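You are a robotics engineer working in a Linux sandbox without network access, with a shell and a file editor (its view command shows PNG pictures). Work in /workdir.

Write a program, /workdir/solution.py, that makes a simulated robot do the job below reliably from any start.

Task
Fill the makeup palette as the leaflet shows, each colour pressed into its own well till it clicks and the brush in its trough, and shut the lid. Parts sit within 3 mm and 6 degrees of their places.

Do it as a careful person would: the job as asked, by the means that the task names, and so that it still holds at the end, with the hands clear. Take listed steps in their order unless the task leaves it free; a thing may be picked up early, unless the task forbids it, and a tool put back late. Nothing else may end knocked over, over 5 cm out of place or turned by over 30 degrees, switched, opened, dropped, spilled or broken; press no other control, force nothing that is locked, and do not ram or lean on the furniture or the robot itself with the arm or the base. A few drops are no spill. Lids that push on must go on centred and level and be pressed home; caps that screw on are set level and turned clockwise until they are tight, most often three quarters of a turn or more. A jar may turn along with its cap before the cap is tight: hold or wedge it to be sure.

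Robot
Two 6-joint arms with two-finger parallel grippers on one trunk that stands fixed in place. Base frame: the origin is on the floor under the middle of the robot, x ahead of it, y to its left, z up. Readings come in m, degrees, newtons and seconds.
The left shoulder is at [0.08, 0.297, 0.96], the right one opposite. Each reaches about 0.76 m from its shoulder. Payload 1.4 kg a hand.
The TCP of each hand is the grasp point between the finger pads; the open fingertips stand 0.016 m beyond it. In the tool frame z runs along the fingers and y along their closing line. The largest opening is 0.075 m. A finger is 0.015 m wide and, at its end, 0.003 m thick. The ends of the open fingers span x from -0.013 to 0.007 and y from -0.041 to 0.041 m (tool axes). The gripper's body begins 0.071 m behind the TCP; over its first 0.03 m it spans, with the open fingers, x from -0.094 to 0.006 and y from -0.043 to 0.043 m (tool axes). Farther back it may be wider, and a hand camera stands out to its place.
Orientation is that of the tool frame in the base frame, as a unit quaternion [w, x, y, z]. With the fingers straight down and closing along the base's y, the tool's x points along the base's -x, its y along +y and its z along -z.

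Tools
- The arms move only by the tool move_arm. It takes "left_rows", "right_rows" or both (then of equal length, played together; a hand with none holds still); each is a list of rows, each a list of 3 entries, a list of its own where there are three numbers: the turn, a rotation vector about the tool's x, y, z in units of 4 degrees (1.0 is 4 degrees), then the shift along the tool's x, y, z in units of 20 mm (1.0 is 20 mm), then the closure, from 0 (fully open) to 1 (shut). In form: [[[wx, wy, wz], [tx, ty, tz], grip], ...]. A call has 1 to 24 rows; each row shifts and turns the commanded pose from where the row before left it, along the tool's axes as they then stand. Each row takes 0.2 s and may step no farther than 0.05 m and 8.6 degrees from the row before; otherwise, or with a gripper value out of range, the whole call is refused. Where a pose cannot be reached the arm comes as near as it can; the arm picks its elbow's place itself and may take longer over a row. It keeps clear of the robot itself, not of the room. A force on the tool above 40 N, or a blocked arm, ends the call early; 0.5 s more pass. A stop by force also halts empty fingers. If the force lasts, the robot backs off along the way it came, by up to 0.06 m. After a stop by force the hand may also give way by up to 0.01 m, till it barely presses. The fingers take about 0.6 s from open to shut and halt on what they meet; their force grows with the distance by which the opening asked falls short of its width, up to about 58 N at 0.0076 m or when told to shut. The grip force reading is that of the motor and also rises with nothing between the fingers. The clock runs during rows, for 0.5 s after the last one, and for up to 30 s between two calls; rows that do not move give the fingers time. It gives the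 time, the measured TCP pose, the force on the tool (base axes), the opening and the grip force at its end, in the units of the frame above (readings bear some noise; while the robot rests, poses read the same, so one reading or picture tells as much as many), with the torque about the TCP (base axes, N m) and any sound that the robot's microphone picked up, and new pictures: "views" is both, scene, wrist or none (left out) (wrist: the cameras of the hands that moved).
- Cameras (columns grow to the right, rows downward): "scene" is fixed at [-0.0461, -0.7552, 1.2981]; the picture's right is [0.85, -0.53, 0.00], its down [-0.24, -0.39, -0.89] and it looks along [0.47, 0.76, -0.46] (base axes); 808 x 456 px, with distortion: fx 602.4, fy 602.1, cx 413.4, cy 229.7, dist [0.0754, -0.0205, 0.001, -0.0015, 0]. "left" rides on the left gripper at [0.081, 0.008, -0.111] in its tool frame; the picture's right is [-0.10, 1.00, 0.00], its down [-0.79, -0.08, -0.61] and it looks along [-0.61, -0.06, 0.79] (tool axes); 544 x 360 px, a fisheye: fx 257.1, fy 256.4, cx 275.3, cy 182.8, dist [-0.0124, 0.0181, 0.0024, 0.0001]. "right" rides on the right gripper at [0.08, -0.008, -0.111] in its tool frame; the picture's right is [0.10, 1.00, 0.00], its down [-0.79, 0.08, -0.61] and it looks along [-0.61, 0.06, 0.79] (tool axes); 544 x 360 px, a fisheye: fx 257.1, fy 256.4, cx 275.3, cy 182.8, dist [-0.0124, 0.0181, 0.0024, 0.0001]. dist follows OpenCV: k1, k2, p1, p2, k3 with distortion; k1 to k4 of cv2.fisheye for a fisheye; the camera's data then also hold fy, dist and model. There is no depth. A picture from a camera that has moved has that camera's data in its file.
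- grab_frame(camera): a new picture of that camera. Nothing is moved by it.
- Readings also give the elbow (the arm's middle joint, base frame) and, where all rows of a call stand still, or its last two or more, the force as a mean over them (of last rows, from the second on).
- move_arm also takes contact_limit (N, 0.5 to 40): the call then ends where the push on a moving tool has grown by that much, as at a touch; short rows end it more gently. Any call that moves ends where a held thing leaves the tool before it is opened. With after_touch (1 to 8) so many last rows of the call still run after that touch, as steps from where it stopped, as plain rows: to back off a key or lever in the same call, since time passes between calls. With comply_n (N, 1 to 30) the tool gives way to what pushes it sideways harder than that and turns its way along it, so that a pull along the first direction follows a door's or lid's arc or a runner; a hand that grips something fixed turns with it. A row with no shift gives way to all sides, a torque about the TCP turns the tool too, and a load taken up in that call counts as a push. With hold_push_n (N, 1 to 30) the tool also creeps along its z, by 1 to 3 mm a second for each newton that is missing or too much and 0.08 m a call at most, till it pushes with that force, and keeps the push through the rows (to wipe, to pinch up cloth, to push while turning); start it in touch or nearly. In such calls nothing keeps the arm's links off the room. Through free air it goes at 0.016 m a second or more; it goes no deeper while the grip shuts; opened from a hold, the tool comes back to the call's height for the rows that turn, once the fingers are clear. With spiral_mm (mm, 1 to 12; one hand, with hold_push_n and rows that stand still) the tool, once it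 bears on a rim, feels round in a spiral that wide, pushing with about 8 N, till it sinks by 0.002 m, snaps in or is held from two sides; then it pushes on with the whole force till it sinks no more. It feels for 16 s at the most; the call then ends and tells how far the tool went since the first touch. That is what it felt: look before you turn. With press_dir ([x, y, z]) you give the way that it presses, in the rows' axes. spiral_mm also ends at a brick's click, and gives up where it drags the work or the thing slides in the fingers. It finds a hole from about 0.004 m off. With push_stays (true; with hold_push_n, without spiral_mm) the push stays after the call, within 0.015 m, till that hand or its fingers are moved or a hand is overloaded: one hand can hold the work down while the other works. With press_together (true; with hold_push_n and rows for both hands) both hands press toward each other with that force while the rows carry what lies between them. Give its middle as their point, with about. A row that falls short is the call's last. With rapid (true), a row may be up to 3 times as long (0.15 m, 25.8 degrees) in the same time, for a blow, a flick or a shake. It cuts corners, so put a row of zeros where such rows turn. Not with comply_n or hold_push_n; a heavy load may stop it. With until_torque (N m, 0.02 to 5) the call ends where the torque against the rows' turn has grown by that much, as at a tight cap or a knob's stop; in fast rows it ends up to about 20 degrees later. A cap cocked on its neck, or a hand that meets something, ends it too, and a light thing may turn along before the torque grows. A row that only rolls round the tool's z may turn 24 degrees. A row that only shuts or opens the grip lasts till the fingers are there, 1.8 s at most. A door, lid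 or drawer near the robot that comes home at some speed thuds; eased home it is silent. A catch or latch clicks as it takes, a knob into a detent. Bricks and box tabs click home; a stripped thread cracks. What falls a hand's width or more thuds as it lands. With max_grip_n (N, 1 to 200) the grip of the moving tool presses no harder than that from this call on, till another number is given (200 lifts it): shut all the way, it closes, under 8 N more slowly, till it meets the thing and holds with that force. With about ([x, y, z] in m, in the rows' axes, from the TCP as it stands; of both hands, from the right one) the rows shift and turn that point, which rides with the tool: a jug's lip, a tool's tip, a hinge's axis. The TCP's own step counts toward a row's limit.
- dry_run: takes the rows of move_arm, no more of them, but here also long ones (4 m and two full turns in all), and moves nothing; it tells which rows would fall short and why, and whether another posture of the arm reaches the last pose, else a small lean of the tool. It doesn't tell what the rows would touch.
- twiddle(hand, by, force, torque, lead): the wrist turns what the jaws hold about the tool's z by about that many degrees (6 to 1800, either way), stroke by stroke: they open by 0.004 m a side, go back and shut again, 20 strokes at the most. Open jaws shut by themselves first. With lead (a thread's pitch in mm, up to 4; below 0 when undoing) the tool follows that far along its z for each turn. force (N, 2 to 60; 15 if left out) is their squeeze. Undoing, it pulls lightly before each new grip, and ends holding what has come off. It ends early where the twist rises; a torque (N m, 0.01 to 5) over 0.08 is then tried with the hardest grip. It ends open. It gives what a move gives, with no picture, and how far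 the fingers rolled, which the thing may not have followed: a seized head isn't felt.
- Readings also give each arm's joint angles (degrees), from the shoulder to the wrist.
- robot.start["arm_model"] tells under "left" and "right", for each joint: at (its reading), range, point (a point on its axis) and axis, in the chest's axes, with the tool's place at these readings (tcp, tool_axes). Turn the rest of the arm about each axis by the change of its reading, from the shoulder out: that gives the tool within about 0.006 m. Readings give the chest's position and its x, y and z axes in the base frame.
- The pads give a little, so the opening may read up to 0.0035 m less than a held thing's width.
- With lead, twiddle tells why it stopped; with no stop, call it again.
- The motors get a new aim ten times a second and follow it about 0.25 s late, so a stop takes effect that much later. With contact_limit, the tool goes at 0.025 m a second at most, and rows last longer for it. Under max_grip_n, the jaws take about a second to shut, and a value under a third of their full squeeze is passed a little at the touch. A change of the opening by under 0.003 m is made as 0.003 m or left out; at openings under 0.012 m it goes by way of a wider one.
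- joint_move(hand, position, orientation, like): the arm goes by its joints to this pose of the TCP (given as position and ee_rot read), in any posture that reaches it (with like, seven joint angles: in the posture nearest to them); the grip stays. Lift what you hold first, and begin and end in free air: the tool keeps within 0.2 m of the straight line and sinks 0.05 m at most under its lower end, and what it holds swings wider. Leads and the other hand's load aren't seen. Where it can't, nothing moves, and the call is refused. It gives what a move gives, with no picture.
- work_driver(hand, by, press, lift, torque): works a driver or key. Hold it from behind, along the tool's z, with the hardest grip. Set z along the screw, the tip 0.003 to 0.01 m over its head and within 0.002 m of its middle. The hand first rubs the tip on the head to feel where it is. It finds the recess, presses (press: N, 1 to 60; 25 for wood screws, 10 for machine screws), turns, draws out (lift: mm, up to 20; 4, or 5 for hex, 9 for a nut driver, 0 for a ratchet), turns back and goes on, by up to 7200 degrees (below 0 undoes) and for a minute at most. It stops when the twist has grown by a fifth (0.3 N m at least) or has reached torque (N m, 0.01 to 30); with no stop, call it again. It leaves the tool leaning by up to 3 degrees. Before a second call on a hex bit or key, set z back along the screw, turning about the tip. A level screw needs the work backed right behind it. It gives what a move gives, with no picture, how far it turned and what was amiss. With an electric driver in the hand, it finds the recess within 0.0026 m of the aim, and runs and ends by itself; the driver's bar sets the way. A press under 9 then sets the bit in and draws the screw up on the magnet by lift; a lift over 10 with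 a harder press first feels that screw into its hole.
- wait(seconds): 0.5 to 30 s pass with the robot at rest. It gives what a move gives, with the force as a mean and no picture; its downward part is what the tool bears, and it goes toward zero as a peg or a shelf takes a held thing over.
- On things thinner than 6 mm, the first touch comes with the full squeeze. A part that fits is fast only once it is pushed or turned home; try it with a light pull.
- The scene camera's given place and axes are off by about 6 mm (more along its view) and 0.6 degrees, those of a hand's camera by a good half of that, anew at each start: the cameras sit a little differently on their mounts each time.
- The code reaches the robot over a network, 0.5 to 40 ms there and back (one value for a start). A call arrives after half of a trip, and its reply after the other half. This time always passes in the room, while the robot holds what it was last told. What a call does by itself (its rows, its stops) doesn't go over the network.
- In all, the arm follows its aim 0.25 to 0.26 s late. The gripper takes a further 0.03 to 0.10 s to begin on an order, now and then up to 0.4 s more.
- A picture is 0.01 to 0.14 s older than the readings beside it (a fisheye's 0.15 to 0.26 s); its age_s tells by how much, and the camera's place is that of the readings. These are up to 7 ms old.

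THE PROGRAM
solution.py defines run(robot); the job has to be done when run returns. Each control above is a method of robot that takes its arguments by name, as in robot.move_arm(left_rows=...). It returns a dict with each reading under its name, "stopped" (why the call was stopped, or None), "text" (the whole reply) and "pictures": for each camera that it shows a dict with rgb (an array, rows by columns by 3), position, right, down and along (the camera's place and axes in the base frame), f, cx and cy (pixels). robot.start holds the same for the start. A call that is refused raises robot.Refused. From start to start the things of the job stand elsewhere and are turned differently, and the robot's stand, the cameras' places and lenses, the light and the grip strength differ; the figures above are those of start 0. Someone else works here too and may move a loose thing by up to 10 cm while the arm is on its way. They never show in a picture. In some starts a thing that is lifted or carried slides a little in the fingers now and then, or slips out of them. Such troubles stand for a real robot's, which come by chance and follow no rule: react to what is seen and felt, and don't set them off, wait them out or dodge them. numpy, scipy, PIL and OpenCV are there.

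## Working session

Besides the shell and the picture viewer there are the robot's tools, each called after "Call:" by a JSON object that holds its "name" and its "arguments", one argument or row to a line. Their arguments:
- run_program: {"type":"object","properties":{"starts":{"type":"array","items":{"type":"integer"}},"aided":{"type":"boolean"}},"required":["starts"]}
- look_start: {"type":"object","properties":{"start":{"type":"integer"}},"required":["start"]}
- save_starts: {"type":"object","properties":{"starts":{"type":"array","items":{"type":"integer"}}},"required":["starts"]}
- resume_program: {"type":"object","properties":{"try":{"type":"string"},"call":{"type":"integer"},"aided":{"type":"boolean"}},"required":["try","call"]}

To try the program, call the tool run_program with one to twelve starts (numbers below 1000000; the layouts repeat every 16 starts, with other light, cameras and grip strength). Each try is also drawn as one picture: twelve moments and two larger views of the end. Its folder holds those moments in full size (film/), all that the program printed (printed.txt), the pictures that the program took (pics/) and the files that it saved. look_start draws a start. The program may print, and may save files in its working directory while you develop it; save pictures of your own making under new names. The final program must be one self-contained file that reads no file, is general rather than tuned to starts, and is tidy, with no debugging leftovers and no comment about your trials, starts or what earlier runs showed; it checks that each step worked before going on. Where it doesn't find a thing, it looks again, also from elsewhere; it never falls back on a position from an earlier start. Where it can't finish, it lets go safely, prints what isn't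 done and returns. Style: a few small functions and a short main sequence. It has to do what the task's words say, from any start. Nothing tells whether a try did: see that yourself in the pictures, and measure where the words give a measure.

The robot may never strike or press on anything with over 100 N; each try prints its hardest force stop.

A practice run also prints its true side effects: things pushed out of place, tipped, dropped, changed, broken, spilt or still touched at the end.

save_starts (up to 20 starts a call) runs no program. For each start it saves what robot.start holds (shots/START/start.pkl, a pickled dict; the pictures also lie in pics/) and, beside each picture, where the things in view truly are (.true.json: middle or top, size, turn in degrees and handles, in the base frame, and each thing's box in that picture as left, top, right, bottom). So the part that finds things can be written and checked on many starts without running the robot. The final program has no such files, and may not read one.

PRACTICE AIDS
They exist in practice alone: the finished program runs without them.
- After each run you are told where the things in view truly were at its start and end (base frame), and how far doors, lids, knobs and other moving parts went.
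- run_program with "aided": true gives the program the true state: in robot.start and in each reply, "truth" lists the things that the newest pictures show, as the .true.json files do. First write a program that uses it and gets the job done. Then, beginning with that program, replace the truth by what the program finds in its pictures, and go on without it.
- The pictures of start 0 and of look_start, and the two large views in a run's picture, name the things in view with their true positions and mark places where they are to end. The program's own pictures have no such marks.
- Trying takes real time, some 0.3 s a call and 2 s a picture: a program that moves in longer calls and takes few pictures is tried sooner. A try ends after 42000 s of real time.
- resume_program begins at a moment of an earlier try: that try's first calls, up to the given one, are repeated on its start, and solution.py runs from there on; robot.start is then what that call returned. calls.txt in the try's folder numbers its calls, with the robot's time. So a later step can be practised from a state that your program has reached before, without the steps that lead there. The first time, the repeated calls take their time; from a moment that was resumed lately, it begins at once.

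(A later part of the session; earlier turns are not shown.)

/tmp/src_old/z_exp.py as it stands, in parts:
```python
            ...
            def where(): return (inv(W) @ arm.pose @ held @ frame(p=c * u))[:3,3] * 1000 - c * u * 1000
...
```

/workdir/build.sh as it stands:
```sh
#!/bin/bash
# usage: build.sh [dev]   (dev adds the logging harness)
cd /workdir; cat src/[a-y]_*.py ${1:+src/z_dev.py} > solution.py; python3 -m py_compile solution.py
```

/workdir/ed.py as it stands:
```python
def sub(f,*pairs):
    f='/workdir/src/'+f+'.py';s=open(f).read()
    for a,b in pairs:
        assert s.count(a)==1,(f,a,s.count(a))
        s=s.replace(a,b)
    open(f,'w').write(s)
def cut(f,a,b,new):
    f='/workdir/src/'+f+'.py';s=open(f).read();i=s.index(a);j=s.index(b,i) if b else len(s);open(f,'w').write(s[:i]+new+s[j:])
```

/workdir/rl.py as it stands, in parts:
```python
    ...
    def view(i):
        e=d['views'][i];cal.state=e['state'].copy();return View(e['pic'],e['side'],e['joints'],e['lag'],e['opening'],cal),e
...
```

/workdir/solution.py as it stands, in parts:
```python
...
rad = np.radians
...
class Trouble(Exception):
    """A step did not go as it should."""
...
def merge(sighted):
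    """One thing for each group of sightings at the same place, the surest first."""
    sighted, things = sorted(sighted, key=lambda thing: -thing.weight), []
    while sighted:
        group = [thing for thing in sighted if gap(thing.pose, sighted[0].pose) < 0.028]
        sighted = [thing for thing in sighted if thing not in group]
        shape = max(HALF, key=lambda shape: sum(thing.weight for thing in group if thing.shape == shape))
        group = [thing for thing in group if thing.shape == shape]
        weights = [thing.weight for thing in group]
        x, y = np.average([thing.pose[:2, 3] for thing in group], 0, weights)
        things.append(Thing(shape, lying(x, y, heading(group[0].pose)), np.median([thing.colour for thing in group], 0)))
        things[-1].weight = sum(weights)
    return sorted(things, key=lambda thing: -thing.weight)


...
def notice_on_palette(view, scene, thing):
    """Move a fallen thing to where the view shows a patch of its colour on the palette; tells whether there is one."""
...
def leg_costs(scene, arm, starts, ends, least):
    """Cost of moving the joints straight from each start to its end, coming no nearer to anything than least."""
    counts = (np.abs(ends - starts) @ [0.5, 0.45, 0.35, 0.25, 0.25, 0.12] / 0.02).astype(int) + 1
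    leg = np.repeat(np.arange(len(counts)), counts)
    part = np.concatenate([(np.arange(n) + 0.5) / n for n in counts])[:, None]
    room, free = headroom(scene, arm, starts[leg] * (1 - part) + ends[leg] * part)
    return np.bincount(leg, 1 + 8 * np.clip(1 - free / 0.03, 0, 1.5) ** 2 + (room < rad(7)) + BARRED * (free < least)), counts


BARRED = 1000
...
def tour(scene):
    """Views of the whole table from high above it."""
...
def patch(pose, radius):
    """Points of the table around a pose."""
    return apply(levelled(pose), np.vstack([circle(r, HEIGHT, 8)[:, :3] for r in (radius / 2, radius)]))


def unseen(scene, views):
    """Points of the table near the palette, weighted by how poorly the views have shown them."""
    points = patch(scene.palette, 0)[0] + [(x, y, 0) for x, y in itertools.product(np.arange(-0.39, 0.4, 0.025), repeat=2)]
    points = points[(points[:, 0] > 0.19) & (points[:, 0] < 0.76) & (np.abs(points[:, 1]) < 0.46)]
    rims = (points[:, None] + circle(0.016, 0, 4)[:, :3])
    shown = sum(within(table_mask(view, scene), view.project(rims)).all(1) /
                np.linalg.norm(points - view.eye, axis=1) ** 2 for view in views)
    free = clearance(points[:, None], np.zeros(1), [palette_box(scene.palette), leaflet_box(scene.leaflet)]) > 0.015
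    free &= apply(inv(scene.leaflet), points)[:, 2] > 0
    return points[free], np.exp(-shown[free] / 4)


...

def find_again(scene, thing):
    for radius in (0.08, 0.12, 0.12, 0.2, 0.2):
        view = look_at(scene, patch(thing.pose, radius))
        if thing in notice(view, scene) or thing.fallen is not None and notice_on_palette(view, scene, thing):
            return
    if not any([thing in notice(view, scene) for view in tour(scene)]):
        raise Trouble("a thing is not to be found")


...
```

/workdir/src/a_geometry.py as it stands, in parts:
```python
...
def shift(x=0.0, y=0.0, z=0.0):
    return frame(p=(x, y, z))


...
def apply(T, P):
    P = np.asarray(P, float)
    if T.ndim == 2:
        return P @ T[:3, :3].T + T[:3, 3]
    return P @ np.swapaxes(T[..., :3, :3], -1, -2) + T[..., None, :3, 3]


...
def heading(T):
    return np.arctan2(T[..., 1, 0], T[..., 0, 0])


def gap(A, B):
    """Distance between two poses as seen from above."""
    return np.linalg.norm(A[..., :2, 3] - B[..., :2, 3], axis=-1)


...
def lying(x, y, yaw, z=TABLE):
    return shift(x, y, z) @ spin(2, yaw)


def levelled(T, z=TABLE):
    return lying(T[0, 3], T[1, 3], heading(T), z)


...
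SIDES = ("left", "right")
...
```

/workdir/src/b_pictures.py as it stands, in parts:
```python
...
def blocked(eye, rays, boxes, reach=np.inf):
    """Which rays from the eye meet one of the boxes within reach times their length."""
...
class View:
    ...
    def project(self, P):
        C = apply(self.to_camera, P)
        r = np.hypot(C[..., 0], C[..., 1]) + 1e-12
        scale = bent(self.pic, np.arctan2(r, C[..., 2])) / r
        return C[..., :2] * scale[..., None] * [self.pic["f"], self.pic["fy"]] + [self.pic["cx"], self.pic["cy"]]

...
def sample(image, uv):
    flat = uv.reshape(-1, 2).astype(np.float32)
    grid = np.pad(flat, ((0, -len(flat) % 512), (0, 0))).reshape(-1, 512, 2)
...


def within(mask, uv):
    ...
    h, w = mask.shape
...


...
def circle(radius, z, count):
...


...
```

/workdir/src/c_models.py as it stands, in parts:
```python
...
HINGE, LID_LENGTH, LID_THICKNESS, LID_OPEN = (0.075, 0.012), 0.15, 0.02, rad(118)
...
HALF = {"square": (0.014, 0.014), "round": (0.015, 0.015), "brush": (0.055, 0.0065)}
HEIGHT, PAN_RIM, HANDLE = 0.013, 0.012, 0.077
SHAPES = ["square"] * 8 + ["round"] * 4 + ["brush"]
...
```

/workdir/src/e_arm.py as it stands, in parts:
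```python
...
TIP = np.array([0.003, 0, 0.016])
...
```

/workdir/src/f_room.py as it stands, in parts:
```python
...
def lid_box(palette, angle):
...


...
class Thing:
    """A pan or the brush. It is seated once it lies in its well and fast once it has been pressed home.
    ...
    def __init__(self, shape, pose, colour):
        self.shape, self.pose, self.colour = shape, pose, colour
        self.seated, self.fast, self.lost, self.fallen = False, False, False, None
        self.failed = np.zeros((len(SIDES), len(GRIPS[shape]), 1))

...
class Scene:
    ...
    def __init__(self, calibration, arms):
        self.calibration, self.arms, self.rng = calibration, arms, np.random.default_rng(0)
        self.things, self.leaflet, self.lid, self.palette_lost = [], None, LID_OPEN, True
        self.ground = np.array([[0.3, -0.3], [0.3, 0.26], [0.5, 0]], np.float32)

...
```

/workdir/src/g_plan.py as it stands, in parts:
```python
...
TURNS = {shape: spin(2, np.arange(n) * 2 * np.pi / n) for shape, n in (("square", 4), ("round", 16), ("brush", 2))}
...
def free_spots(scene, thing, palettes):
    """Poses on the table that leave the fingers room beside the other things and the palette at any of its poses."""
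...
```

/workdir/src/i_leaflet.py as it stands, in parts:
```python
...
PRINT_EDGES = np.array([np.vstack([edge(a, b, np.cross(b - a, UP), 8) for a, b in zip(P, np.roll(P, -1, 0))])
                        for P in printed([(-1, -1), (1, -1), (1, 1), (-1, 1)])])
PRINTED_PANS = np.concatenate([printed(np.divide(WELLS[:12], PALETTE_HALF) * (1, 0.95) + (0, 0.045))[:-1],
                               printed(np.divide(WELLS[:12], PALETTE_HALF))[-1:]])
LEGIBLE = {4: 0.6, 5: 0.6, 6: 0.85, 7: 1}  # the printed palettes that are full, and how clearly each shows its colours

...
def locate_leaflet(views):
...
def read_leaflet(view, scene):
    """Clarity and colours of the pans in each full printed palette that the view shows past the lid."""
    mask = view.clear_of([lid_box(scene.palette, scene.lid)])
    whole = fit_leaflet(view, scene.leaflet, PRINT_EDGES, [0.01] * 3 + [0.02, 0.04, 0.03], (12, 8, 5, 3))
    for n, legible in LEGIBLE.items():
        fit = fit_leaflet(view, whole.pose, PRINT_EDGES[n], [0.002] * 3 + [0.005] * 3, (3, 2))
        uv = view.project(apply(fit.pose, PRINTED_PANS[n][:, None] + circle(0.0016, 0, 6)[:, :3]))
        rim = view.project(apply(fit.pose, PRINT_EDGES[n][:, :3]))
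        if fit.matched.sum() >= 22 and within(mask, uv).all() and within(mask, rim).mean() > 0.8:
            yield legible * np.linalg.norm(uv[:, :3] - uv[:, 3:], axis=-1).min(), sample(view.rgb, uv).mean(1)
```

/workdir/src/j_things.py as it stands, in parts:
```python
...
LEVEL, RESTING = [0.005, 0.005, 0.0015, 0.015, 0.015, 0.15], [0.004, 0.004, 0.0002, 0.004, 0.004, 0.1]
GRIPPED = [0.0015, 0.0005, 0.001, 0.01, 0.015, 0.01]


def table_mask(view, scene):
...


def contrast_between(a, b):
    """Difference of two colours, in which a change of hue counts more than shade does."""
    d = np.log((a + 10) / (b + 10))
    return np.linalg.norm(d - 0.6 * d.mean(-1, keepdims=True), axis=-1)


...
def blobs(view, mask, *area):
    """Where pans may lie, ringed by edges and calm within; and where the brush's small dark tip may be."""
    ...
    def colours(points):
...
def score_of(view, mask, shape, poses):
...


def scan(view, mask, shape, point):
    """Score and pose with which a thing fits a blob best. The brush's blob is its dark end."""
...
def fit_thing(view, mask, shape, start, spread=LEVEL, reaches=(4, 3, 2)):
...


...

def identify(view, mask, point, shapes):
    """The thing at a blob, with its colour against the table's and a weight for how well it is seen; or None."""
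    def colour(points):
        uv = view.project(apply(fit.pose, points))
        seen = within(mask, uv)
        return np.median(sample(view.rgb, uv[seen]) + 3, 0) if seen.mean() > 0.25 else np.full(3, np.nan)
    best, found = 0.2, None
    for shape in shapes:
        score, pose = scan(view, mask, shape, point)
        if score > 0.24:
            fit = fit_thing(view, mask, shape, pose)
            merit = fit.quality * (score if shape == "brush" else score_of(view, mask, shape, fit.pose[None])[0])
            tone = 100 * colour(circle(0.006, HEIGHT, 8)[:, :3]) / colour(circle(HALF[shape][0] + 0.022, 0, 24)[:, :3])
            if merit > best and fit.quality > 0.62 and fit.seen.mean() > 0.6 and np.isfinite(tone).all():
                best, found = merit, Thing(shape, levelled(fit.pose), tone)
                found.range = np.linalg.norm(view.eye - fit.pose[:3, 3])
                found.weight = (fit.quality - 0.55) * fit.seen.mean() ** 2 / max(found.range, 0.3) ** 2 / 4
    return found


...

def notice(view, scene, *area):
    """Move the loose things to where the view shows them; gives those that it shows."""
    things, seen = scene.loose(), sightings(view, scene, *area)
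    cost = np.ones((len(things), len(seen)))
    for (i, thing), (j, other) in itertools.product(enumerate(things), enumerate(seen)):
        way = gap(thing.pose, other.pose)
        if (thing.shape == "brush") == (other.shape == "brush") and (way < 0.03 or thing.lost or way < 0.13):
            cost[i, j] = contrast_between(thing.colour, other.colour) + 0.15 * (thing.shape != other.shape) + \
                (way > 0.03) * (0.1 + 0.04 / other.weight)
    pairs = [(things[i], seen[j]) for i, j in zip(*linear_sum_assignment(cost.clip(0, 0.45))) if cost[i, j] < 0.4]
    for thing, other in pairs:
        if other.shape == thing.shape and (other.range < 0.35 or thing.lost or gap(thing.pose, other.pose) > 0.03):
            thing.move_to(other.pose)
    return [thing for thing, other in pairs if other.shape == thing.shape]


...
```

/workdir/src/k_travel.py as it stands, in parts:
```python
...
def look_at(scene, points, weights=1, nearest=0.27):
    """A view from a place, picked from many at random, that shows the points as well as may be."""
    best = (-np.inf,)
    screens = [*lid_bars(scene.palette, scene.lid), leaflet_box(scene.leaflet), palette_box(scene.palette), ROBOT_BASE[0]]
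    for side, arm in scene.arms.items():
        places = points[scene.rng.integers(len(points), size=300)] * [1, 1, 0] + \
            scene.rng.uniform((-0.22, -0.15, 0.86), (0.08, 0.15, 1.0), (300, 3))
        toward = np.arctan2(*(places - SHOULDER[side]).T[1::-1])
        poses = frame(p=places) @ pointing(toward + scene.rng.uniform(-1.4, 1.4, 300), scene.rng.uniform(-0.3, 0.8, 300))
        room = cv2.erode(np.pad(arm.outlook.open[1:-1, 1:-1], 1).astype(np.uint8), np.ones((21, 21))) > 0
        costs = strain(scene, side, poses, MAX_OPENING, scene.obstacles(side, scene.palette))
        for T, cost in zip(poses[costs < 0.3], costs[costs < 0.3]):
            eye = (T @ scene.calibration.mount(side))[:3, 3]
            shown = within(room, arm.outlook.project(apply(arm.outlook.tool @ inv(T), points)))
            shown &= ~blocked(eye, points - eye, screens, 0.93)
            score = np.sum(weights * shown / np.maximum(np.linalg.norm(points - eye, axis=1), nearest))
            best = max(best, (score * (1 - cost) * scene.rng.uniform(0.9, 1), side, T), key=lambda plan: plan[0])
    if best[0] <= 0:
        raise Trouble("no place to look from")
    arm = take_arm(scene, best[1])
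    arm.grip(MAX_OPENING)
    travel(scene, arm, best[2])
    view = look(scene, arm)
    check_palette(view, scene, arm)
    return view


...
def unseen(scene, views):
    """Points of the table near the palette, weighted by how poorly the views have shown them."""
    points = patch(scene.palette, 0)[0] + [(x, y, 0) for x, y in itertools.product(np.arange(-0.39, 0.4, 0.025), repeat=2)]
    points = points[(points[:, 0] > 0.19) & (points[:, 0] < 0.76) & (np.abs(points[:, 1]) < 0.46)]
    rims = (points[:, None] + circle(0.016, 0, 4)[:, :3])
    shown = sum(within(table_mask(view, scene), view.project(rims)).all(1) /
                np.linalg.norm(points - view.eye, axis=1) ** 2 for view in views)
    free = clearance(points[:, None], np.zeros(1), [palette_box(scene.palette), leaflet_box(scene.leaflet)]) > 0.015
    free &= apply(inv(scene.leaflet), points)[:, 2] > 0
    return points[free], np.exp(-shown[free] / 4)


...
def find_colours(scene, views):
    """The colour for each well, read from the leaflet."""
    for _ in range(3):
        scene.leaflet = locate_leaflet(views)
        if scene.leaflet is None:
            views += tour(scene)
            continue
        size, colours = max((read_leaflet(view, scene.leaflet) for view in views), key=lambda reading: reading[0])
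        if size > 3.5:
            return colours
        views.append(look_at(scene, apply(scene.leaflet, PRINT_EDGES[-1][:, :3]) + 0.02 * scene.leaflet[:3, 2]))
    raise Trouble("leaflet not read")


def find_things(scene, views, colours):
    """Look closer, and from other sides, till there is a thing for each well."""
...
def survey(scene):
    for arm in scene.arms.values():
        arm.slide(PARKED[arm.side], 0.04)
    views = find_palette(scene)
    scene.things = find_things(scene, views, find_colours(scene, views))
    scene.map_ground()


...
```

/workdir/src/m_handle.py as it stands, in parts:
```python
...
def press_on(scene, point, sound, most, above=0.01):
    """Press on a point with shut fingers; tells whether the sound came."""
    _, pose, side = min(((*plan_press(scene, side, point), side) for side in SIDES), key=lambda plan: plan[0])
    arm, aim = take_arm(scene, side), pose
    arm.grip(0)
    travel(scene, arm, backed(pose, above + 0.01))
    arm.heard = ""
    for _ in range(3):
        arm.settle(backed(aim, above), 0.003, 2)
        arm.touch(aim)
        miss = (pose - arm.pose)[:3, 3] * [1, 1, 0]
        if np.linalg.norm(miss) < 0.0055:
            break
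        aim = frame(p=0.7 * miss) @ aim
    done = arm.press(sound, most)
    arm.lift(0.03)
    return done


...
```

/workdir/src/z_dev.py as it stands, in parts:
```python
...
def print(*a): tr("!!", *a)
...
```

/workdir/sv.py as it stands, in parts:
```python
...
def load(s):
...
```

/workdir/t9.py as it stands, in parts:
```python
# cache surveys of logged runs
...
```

```bash
cd /workdir && export OMP_NUM_THREADS=1 OPENBLAS_NUM_THREADS=1 && cat > t2.py <<'E'
from t8 import *
REF=np.array([[119,120,125],[102,84,44],[58,42,35],[30,30,34],[43,68,48],[33,51,93],[57,40,80],[71,73,83],[113,73,93],[87,33,37],[112,66,39],[102,89,77]],float)
def margin(col):
    wanted=(col-col.mean(0))/col.std(0)*REF.std(0);wanted=np.maximum(wanted+REF.mean(0),5)
    miss=contrast_between(wanted[:,None],REF);C=miss+.3*(np.array(SHAPES[:12])[:,None]!=np.array(SHAPES[:12]))
    best=np.trace(C);alt=[]
    for k in range(12):
        D=C.copy();D[k,k]=9;alt.append(D[linear_sum_assignment(D)].sum())
    return np.diag(miss).max(),min(alt)-best
read_leaflet.__globals__['LEGIBLE']={4:.6,6:.85,7:1}
for f in sorted(glob.glob('/tmp/sv_0*.pkl')):
    S,V,T,out=pickle.load(open(f,'rb'))
    R=sorted([r for v in V[:10] for r in read_leaflet(v,S)],key=lambda r:-r[0]);w=np.array([r[0] for r in R]);C=np.array([(r[1]-r[1].mean(0))/r[1].std(0) for r in R])
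    print(f[8:-4],w[:5].round(1),'best %.2f %.2f'%margin(C[0]),'med3 %.2f %.2f'%margin(np.median(C[:3],0)),'med5 %.2f %.2f'%margin(np.median(C[:5],0)),'mean %.2f %.2f'%margin(np.average(C,0,w**3)),flush=True)
E
python t2.py
```

```text
022_start17 [2.1 1.8 1.8 1.6 1.6] best 0.09 0.46 med3 0.13 0.39 med5 0.13 0.40 mean 0.10 0.42
022_start19 [2.1 1.8 1.8 1.6 1.5] best 0.06 0.43 med3 0.10 0.41 med5 0.10 0.41 mean 0.11 0.41
022_start21 [1.7 1.6 1.5 1.4 0.9] best 0.14 0.40 med3 0.15 0.36 med5 0.15 0.37 mean 0.14 0.37
022_start22 [1.6 1.4 1.1 1.  0.7] best 0.15 0.41 med3 0.15 0.41 med5 0.16 0.30 mean 0.16 0.39
022_start23 [1.4 1.3 1.1 0.9 0.8] best 0.23 0.23 med3 0.19 0.32 med5 0.17 0.33 mean 0.18 0.31
022_start24 [1.2 0.8 0.8 0.8 0.7] best 0.16 0.39 med3 0.24 0.39 med5 0.24 0.36 mean 0.22 0.34
023_start33 [2.1 1.8 1.8 1.6 1.6] best 0.10 0.37 med3 0.11 0.41 med5 0.11 0.41 mean 0.12 0.39
023_start35 [2.1 1.8 1.8 1.7 1.5] best 0.07 0.42 med3 0.12 0.39 med5 0.11 0.42 mean 0.11 0.40
023_start38 [1.6 1.5 1.  0.7 0.7] best 0.13 0.40 med3 0.15 0.41 med5 0.20 0.35 mean 0.17 0.39
023_start40 [1.2 0.8 0.8 0.8 0.7] best 0.18 0.42 med3 0.21 0.30 med5 0.22 0.29 mean 0.20 0.31
023_start53 [1.7 1.7 1.6 1.5 1.4] best 0.14 0.37 med3 0.12 0.39 med5 0.13 0.39 mean 0.15 0.38
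023_start55 [1.5 1.1 1.1 0.9 0.8] best 0.22 0.32 med3 0.17 0.32 med5 0.20 0.30 mean 0.19 0.32
024_start32 [2.  1.8 1.7 1.5 1.3] best 0.11 0.38 med3 0.12 0.40 med5 0.13 0.41 mean 0.13 0.40
024_start34 [2.  1.9 1.8 1.5 1.3] best 0.10 0.43 med3 0.11 0.42 med5 0.12 0.43 mean 0.14 0.40
024_start36 [1.8 1.8 1.6 1.3 1. ] best 0.14 0.43 med3 0.12 0.43 med5 0.12 0.41 mean 0.13 0.40
025_start48 [2.  1.9 1.7 1.5 1.3] best 0.10 0.39 med3 0.09 0.40 med5 0.11 0.40 mean 0.11 0.41
025_start50 [2.  1.9 1.8 1.7 1.5] best 0.09 0.41 med3 0.09 0.38 med5 0.10 0.41 mean 0.12 0.40
025_start52 [1.8 1.8 1.6 1.3 1. ] best 0.13 0.44 med3 0.13 0.42 med5 0.12 0.42 mean 0.12 0.41
026_start54 [1.6 1.5 1.  0.8 0.7] best 0.16 0.36 med3 0.18 0.36 med5 0.22 0.31 mean 0.19 0.35
026_start57 [2.1 1.9 1.6 1.4 1.3] best 0.05 0.47 med3 0.06 0.39 med5 0.09 0.37 mean 0.08 0.40
026_start58 [2.1 1.8 1.8 1.6 1.6] best 0.09 0.39 med3 0.12 0.40 med5 0.12 0.40 mean 0.10 0.41
026_start59 [1.8 1.4 1.3 1.2 1.2] best 0.12 0.40 med3 0.15 0.37 med5 0.15 0.42 mean 0.16 0.38
026_start60 [1.6 1.6 1.5 0.9 0.7] best 0.12 0.38 med3 0.14 0.38 med5 0.16 0.38 mean 0.15 0.37
026_start61 [1.6 1.6 1.5 1.  0.9] best 0.14 0.38 med3 0.16 0.34 med5 0.19 0.38 mean 0.16 0.34
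026_start62 [1.5 1.3 1.2 1.1 1. ] best 0.13 0.38 med3 0.15 0.35 med5 0.18 0.37 mean 0.17 0.36
026_start63 [2.  1.8 1.8 1.6 1.3] best 0.08 0.43 med3 0.09 0.42 med5 0.10 0.43 mean 0.12 0.41
```

```bash
cd /workdir && export OMP_NUM_THREADS=1 OPENBLAS_NUM_THREADS=1 && cat > /tmp/e.py <<'E'
from ed import *
sub('i_leaflet',('LEGIBLE = {4: 0.6, 5: 0.6, 6: 0.85, 7: 1}  # the printed palettes that are full, and how clearly each shows its colours','LEGIBLE = {4: 0.6, 6: 0.85, 7: 1}  # how clearly these printed palettes show all the colours'),
('''    """Clarity and colours of the pans in each full printed palette that the view shows past the lid."""''','''    """Clarity, and the pans' colours against their mean and spread, for each print that the view shows past the lid."""'''),
('''            yield legible * np.linalg.norm(uv[:, :3] - uv[:, 3:], axis=-1).min(), sample(view.rgb, uv).mean(1)
''','''            colours, size = sample(view.rgb, uv).mean(1), np.linalg.norm(uv[:, :3] - uv[:, 3:], axis=-1).min()
            yield legible * size, (colours - colours.mean(0)) / colours.std(0)
'''))
sub('k_travel',('''    for _ in range(3):
        scene.leaflet = locate_leaflet(views)''','''    for _ in range(5):
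        scene.leaflet = locate_leaflet(views)'''),
('''        size, colours = max((read_leaflet(view, scene.leaflet) for view in views), key=lambda reading: reading[0])
        if size > 3.5:
            return colours
        views.append(look_at(scene, apply(scene.leaflet, PRINT_EDGES[-1][:, :3]) + 0.02 * scene.leaflet[:3, 2]))
''','''        best = sorted((one for view in views for one in read_leaflet(view, scene)), key=lambda one: -one[0])[:3]
        if len(best) == 3 and best[1][0] > 1.1:
            return np.median([colours for _, colours in best], 0)
        views.append(look_at(scene, apply(scene.leaflet @ shift(z=0.02), np.vstack(PRINTED_PANS[list(LEGIBLE)]))))
'''),
('''            shown &= ~blocked(eye, points - eye, screens, 0.93)
''','''            shown = shown * ~blocked(eye, points - eye, screens, 0.93) * (1 - 0.6 * behind_lid(scene, eye, points))
'''),
('''    shown = sum(within(table_mask(view, scene), view.project(rims)).all(1) /
                np.linalg.norm(points - view.eye, axis=1) ** 2 for view in views)
''','''    shown = sum(within(table_mask(view, scene), view.project(rims)).all(1) * (1 - 0.6 * behind_lid(scene, view.eye, points))
                / np.linalg.norm(points - view.eye, axis=1) ** 2 for view in views)
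'''),
('''    scene.things = find_things(scene, views, find_colours(scene, views))
''','''    colours = find_colours(scene, views)
    scene.table_hue = {side: table_hue([view for view in views if view.side == side], scene) for side in SIDES}
    scene.things = find_things(scene, views, colours)
'''))
sub('f_room',('''self.things, self.leaflet, self.lid, self.palette_lost = [], None, LID_OPEN, True
''','''self.things, self.leaflet, self.table_hue, self.lid, self.palette_lost = [], None, {}, LID_OPEN, True
'''),
('''        self.seated, self.fast, self.lost, self.fallen = False, False, False, None
''','''        self.seated, self.fast, self.lost, self.fallen = False, False, False, None
'''))
sub('j_things',('''def contrast_between(a, b):''','''def behind_lid(scene, eye, points):
    return blocked(eye, points - eye, [lid_box(scene.palette, scene.lid)], 1)


def hue(colour):
    return np.log(colour) - np.log(colour).mean()


def table_hue(views, scene):
    """Hue of the table around the palette, as one camera shows it."""
    points = apply(scene.palette, np.vstack([circle(radius, 0, 60)[:, :3] for radius in (0.13, 0.15, 0.17)]))
    pixels = [(view, view.project(points)) for view in views]
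    return hue(np.median(np.vstack([sample(view.rgb, uv)[within(table_mask(view, scene), uv)] + 3 for view, uv in pixels]), 0))


def contrast_between(a, b):'''),
('''GRIPPED = [0.0015, 0.0005, 0.001, 0.01, 0.015, 0.01]
''','''GRIPPED = [0.0015, 0.0005, 0.001, 0.01, 0.015, 0.01]
HAZE = 0.28  # how far the lid's pane draws a colour toward the table's
'''))
cut('j_things','def identify','def notice(','''def colours_at(view, mask, points):
    uv = view.project(points)
    seen = within(mask, uv)
    return sample(view.rgb, uv[seen]) + 3 if seen.mean() > 0.25 else np.full((1, 3), np.nan)


def sighting(view, scene, mask, shape, fit):
    """A fitted thing with its colour against the table's; its weight tells how well it is seen to lie on the table."""
    top, ring = (colours_at(view, mask, apply(fit.pose, points[:, :3]))
                 for points in (circle(0.006, HEIGHT, 8), circle(HALF[shape][0] + 0.022, 0, 24)))
    table, haze = np.median(ring, 0), HAZE * behind_lid(scene, view.eye, fit.pose[:3, 3])
    odd = np.median(contrast_between(ring, table)) / 0.11, np.linalg.norm(hue(table) - scene.table_hue[view.side]) / 0.06
    thing = Thing(shape, levelled(fit.pose), 100 * (np.median(top, 0) / table - haze).clip(0.05) / (1 - haze))
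    thing.range = np.linalg.norm(view.eye - fit.pose[:3, 3])
    thing.weight = (fit.quality - 0.55) * fit.seen.mean() ** 2 / max(thing.range, 0.3) ** 2 / 4 * (1 - max(odd) ** 4)
    return thing


def identify(view, scene, mask, point, shapes):
    """The thing at a blob, or None."""
    best, found = 0.2, None
    for shape in shapes:
        score, pose = scan(view, mask, shape, point)
        if score > 0.24:
            fit = fit_thing(view, mask, shape, pose)
            merit = fit.quality * (score if shape == "brush" else score_of(view, mask, shape, fit.pose[None])[0])
            if merit > best and fit.quality > 0.62 and fit.seen.mean() > 0.6:
                thing = sighting(view, scene, mask, shape, fit)
                if thing.weight > 0 and np.isfinite(thing.colour).all():
                    best, found = merit, thing
    return found


def sightings(view, scene, *area):
    mask, found = table_mask(view, scene), []
    for points, shapes in zip(blobs(view, mask, *area), (("square", "round"), ("brush",))):
        for point in points:
            if all(np.linalg.norm(point - thing.pose[:3, 3]) > 0.028 for thing in found):
                found += filter(None, [identify(view, scene, mask, point, shapes)])
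    return found


def merge(sighted):
    """One thing for each group of sightings at the same place, the surest first."""
    sighted, things = sorted(sighted, key=lambda thing: -thing.weight), []
    while sighted:
        group = [thing for thing in sighted if gap(thing.pose, sighted[0].pose) < 0.028]
        sighted = [thing for thing in sighted if thing not in group]
        votes = {shape: sum(thing.weight ** 2 for thing in group if thing.shape == shape) for shape in HALF}
        shape = max(votes, key=votes.get)
        group = [thing for thing in group if (thing.shape == "brush") == (shape == "brush")]
        weights, yaw = [thing.weight for thing in group], next(heading(thing.pose) for thing in group if thing.shape == shape)
        x, y = np.average([thing.pose[:2, 3] for thing in group], 0, weights)
        things.append(Thing(shape, lying(x, y, yaw), np.median([thing.colour for thing in group], 0)))
        things[-1].weight = sum(weights)
    return sorted(things, key=lambda thing: -thing.weight)


def assign(things, printed_colours):
    """The things in the order of their wells, or None if some are missing."""
    pans, brushes = ([thing for thing in things if (thing.shape == "brush") == brush] for brush in (False, True))
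    if len(pans) < 12 or not brushes:
        return None
    seen = np.array([thing.colour for thing in pans])
    doubt = [[0.3 * (thing.shape != shape) + 0.1 / thing.weight for thing in pans] for shape in SHAPES[:12]]
    chosen = np.arange(12)
    for _ in range(4):
        wanted = np.maximum(printed_colours * seen[chosen].std(0) + seen[chosen].mean(0), 5)
        miss = contrast_between(wanted[:, None], seen)
        wells, chosen = linear_sum_assignment(miss + doubt)
    if miss[wells, chosen].max() < 0.4:
        return [Thing(shape, pans[i].pose, pans[i].colour) for shape, i in zip(SHAPES, chosen)] + brushes[:1]


''')
E
PYTHONPATH=. python /tmp/e.py; python lint.py; cat > t3.py <<'E'
# offline survey regression on cached surveys (t9.py)
from t8 import *
from multiprocessing import Pool
REF=np.array([[119,120,125],[102,84,44],[58,42,35],[30,30,34],[43,68,48],[33,51,93],[57,40,80],[71,73,83],[113,73,93],[87,33,37],[112,66,39],[102,89,77]],float)
def job(f):
    S,V,T,out=pickle.load(open(f,'rb'))
    S.table_hue={side:table_hue([v for v in V if v.side==side],S) for side in SIDES}
    best=sorted((one for view in V for one in read_leaflet(view,S)),key=lambda one:-one[0])[:3];col=np.median([c for _,c in best],0)
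    things=merge([t for v in V for t in sightings(v,S)])
    near=lambda th:min(np.linalg.norm(th.pose[:2,3]-t['centre'][:2]) for t in T)<.03
    w=sorted(th.weight for th in things if near(th));fa=[th.weight for th in things if not near(th)]
    A=assign([t for t in things if t.weight>.3],col)
    return f[8:-4],len(V),len(w),'true min',np.round(w[:4],2),'false max',np.round(fa[:3],2),A is not None and (all(near(t) for t in A),'%.2f'%contrast_between(np.array([t.colour for t in A[:12]]),REF).max()),''.join(sorted(t.shape[0] for t in things if near(t)))
with Pool(2) as p:
    for r in p.imap(job,sorted(glob.glob('/tmp/sv_0*%s.pkl'%(sys.argv[1] if sys.argv[1:] else '')))): print(*r,flush=True)
E
timeout 570 python t3.py
```

```text
unused: {'well_rim', 'hold'}
unused attrs: {'edges'}
long lines: [612, 861, 1315, 1339, 1451, 1559, 1834] lines 2096
022_start17 16 13 true min [1.28 1.35 2.08 2.27] false max [0.11] (True, '0.09') brrrrssssssss
022_start19 10 13 true min [0.88 1.29 1.29 2.64] false max [0.24 0.15 0.13] (True, '0.10') brrrrssssssss
022_start21 13 13 true min [1.02 1.19 1.19 1.52] false max [0.44 0.27 0.2 ] (True, '0.06') brrrrssssssss
022_start22 11 13 true min [1.38 1.45 1.79 1.82] false max [0.1  0.08 0.  ] (True, '0.03') brrrrssssssss
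022_start23 11 13 true min [1.01 1.05 1.2  2.06] false max [0.11 0.03 0.02] (True, '0.04') brrrrssssssss
022_start24 10 13 true min [0.84 1.06 1.76 1.95] false max [0.13 0.12 0.09] (True, '0.03') brrrrssssssss
023_start33 16 13 true min [0.83 1.01 1.03 1.92] false max [] (True, '0.09') brrrrssssssss
023_start35 12 13 true min [1.04 1.14 1.17 1.88] false max [0.05 0.03] (True, '0.16') brrrrssssssss
023_start38 11 13 true min [1.09 1.61 1.85 1.93] false max [] (True, '0.04') brrrrssssssss
023_start40 10 13 true min [0.77 1.03 1.72 1.98] false max [0.16 0.12 0.08] (True, '0.04') brrrrssssssss
023_start53 10 13 true min [0.89 0.99 1.48 1.49] false max [0.05] (True, '0.03') brrrrssssssss
023_start55 12 13 true min [0.79 0.89 1.63 1.88] false max [0.27 0.22 0.13] (True, '0.04') brrrrssssssss
024_start32 11 13 true min [1.09 1.46 1.77 1.92] false max [0.12 0.03] (True, '0.05') brrrrssssssss
024_start34 10 13 true min [1.47 1.55 1.71 2.41] false max [0.15 0.01] (True, '0.04') brrrrssssssss
024_start36 14 13 true min [1.02 1.14 1.81 1.94] false max [0.09] (True, '0.11') brrrrssssssss
025_start48 10 13 true min [0.79 1.04 1.43 1.49] false max [0.17 0.14 0.05] (True, '0.06') brrrrssssssss
025_start50 10 13 true min [1.44 1.54 1.91 2.44] false max [0.2  0.13] (True, '0.04') brrrrssssssss
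025_start52 11 13 true min [0.81 0.98 1.76 1.83] false max [0.12 0.07] (True, '0.04') brrrrssssssss
026_start54 11 13 true min [1.61 1.62 2.13 2.16] false max [0.04 0.04] (True, '0.03') brrrrssssssss
026_start57 12 13 true min [0.55 1.51 1.87 2.32] false max [0.1] (True, '0.14') brrrrssssssss
026_start58 12 13 true min [0.68 0.89 1.74 1.9 ] false max [] (True, '0.04') brrrrssssssss
026_start59 14 14 true min [0.14 1.18 1.27 2.28] false max [0.31 0.12 0.02] (True, '0.23') bbrrrrssssssss
026_start60 16 13 true min [0.22 0.5  1.4  2.89] false max [0.23 0.16 0.11] False brrrrrsssssss
026_start61 11 13 true min [1.3  1.43 1.57 1.73] false max [0.21 0.17 0.06] (True, '0.03') brrrrssssssss
026_start62 12 14 true min [0.07 0.61 1.71 2.08] false max [0.22 0.1 ] (True, '0.06') bbrrrrssssssss
026_start63 10 13 true min [0.67 1.09 1.42 1.53] false max [0.1  0.02] (True, '0.10') brrrrssssssss
```

```bash
cd /workdir && export OMP_NUM_THREADS=1 OPENBLAS_NUM_THREADS=1 && cat > /tmp/e.py <<'E'
from ed import *
cut('k_travel','def find_again',None,'''def search(scene, pose):
    """Views around a place, then of the whole table, then of what these have not shown."""
    views = []
    for radius in (0.08, 0.12, 0.12, 0.2, 0.2):
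        views.append(look_at(scene, patch(pose, radius)))
        yield views[-1]
    views += tour(scene)
    yield from views[5:]
    for _ in range(5):
        views.append(look_at(scene, *unseen(scene, views)))
        yield views[-1]


def find_again(scene, thing):
    for view in search(scene, thing.pose):
        if thing in notice(view, scene) or thing.fallen is not None and notice_on_palette(view, scene, thing):
            return
    raise Trouble("a thing is not to be found")


''')
sub('k_travel',('''    shown = sum(within(table_mask(view, scene), view.project(rims)).all(1) * (1 - 0.6 * behind_lid(scene, view.eye, points))
                / np.linalg.norm(points - view.eye, axis=1) ** 2 for view in views)
''','''    shown = sum(within(table_mask(view, scene), view.project(rims)).all(1) / ((points - view.eye) ** 2).sum(1) *
                (1 - 0.6 * behind_lid(scene, view.eye, points)) for view in views)
'''),
('''    return points[free], np.exp(-shown[free] / 4)
''','''    return points[free], np.exp(-shown[free] / 4)
'''),
('''    return np.bincount(leg, 1 + 8 * np.clip(1 - free / 0.03, 0, 1.5) ** 2 + (room < rad(7)) + BARRED * (free < least)), counts
''','''    costs = 1 + 8 * np.clip(1 - free / 0.03, 0, 1.5) ** 2 + (room < rad(7)) + BARRED * (free < least)
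    return np.bincount(leg, costs), counts
'''))
sub('j_things',('''    pixels = [(view, view.project(points)) for view in views]
    return hue(np.median(np.vstack([sample(view.rgb, uv)[within(table_mask(view, scene), uv)] + 3 for view, uv in pixels]), 0))
''','''    colours = np.vstack([colours_at(view, table_mask(view, scene), points) for view in views])
    return hue(np.nanmedian(colours, 0))
'''),
('''def hue(colour):''','''def colours_at(view, mask, points):
    """Colours of those of the points that the view shows; unknown if it shows too few."""
    uv = view.project(points)
    seen = within(mask, uv)
    return sample(view.rgb, uv[seen]) + 3 if seen.mean() > 0.25 else np.full((1, 3), np.nan)


def hue(colour):'''),
('''def colours_at(view, mask, points):
    uv = view.project(points)
    seen = within(mask, uv)
    return sample(view.rgb, uv[seen]) + 3 if seen.mean() > 0.25 else np.full((1, 3), np.nan)


def sighting(''','def sighting('),
('''        weights, yaw = [thing.weight for thing in group], next(heading(thing.pose) for thing in group if thing.shape == shape)
''','''        weights = [thing.weight for thing in group]
        yaw = next(heading(thing.pose) for thing in group if thing.shape == shape)
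'''))
E
PYTHONPATH=. python /tmp/e.py; python lint.py; ./build.sh; for n in $(python lint.py | grep -o 'long lines: \[.*\]' | grep -o '[0-9]\+'); do sed -n ${n}p solution.py; done; timeout 500 python t3.py start6? 
```

```text
unused: {'hold', 'well_rim'}
unused attrs: {'edges'}
long lines: [612, 861, 1346, 1848] lines 2110
            if sound in self.heard or self.support > most or np.linalg.norm(apply(self.pose, TIP) - apply(here, TIP)) > 0.017:
    return np.where(free > 0.006, np.maximum(1 - room / rad(22), 0) ** 2 * 1.5 + np.maximum(1 - free / 0.025, 0) ** 2, np.inf)
            calm, *rim = (np.roll(step, np.round(r * side).astype(int), (0, 1)) for r in (0.006, 0.013, 0.015, 0.017, 0.019))
    spots = np.array(free_spots(scene, arm.load, [scene.palette]) + [levelled(arm.load.pose)])[:, None] @ TURNS[arm.load.shape]
026_start60 16 13 true min [0.22 0.5  1.4  2.89] false max [0.23 0.16 0.11] False brrrrrsssssss
026_start61 11 13 true min [1.3  1.43 1.57 1.73] false max [0.21 0.17 0.07] (True, '0.03') brrrrssssssss
026_start62 12 14 true min [0.07 0.61 1.71 2.07] false max [0.22 0.1 ] (True, '0.06') bbrrrrssssssss
026_start63 10 13 true min [0.67 1.09 1.42 1.53] false max [0.1  0.02] (True, '0.10') brrrrssssssss
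```

```bash
cd /workdir && export OMP_NUM_THREADS=1 OPENBLAS_NUM_THREADS=1 && cat > /tmp/e.py <<'E'
from ed import *
sub('e_arm',('''            if sound in self.heard or self.support > most or np.linalg.norm(apply(self.pose, TIP) - apply(here, TIP)) > 0.017:
''','''            slipped = np.linalg.norm(apply(self.pose, TIP) - apply(here, TIP)) > 0.017
            if sound in self.heard or self.support > most or slipped:
'''))
sub('g_plan',('''    return np.where(free > 0.006, np.maximum(1 - room / rad(22), 0) ** 2 * 1.5 + np.maximum(1 - free / 0.025, 0) ** 2, np.inf)
''','''    cost = 1.5 * np.maximum(1 - room / rad(22), 0) ** 2 + np.maximum(1 - free / 0.025, 0) ** 2
    return np.where(free > 0.006, cost, np.inf)
'''))
sub('j_things',('''            calm, *rim = (np.roll(step, np.round(r * side).astype(int), (0, 1)) for r in (0.006, 0.013, 0.015, 0.017, 0.019))
''','''            calm, *rim = (np.roll(step, np.round(radius * side).astype(int), (0, 1))
                          for radius in (0.006, 0.013, 0.015, 0.017, 0.019))
'''))
sub('m_handle',('''    spots = np.array(free_spots(scene, arm.load, [scene.palette]) + [levelled(arm.load.pose)])[:, None] @ TURNS[arm.load.shape]
''','''    places = free_spots(scene, arm.load, [scene.palette]) + [levelled(arm.load.pose)]
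    spots = np.array(places)[:, None] @ TURNS[arm.load.shape]
'''))
E
PYTHONPATH=. python /tmp/e.py; python lint.py; ./build.sh dev
```

```text
unused: {'well_rim', 'hold'}
unused attrs: {'edges'}
long lines: [] lines 2114
```

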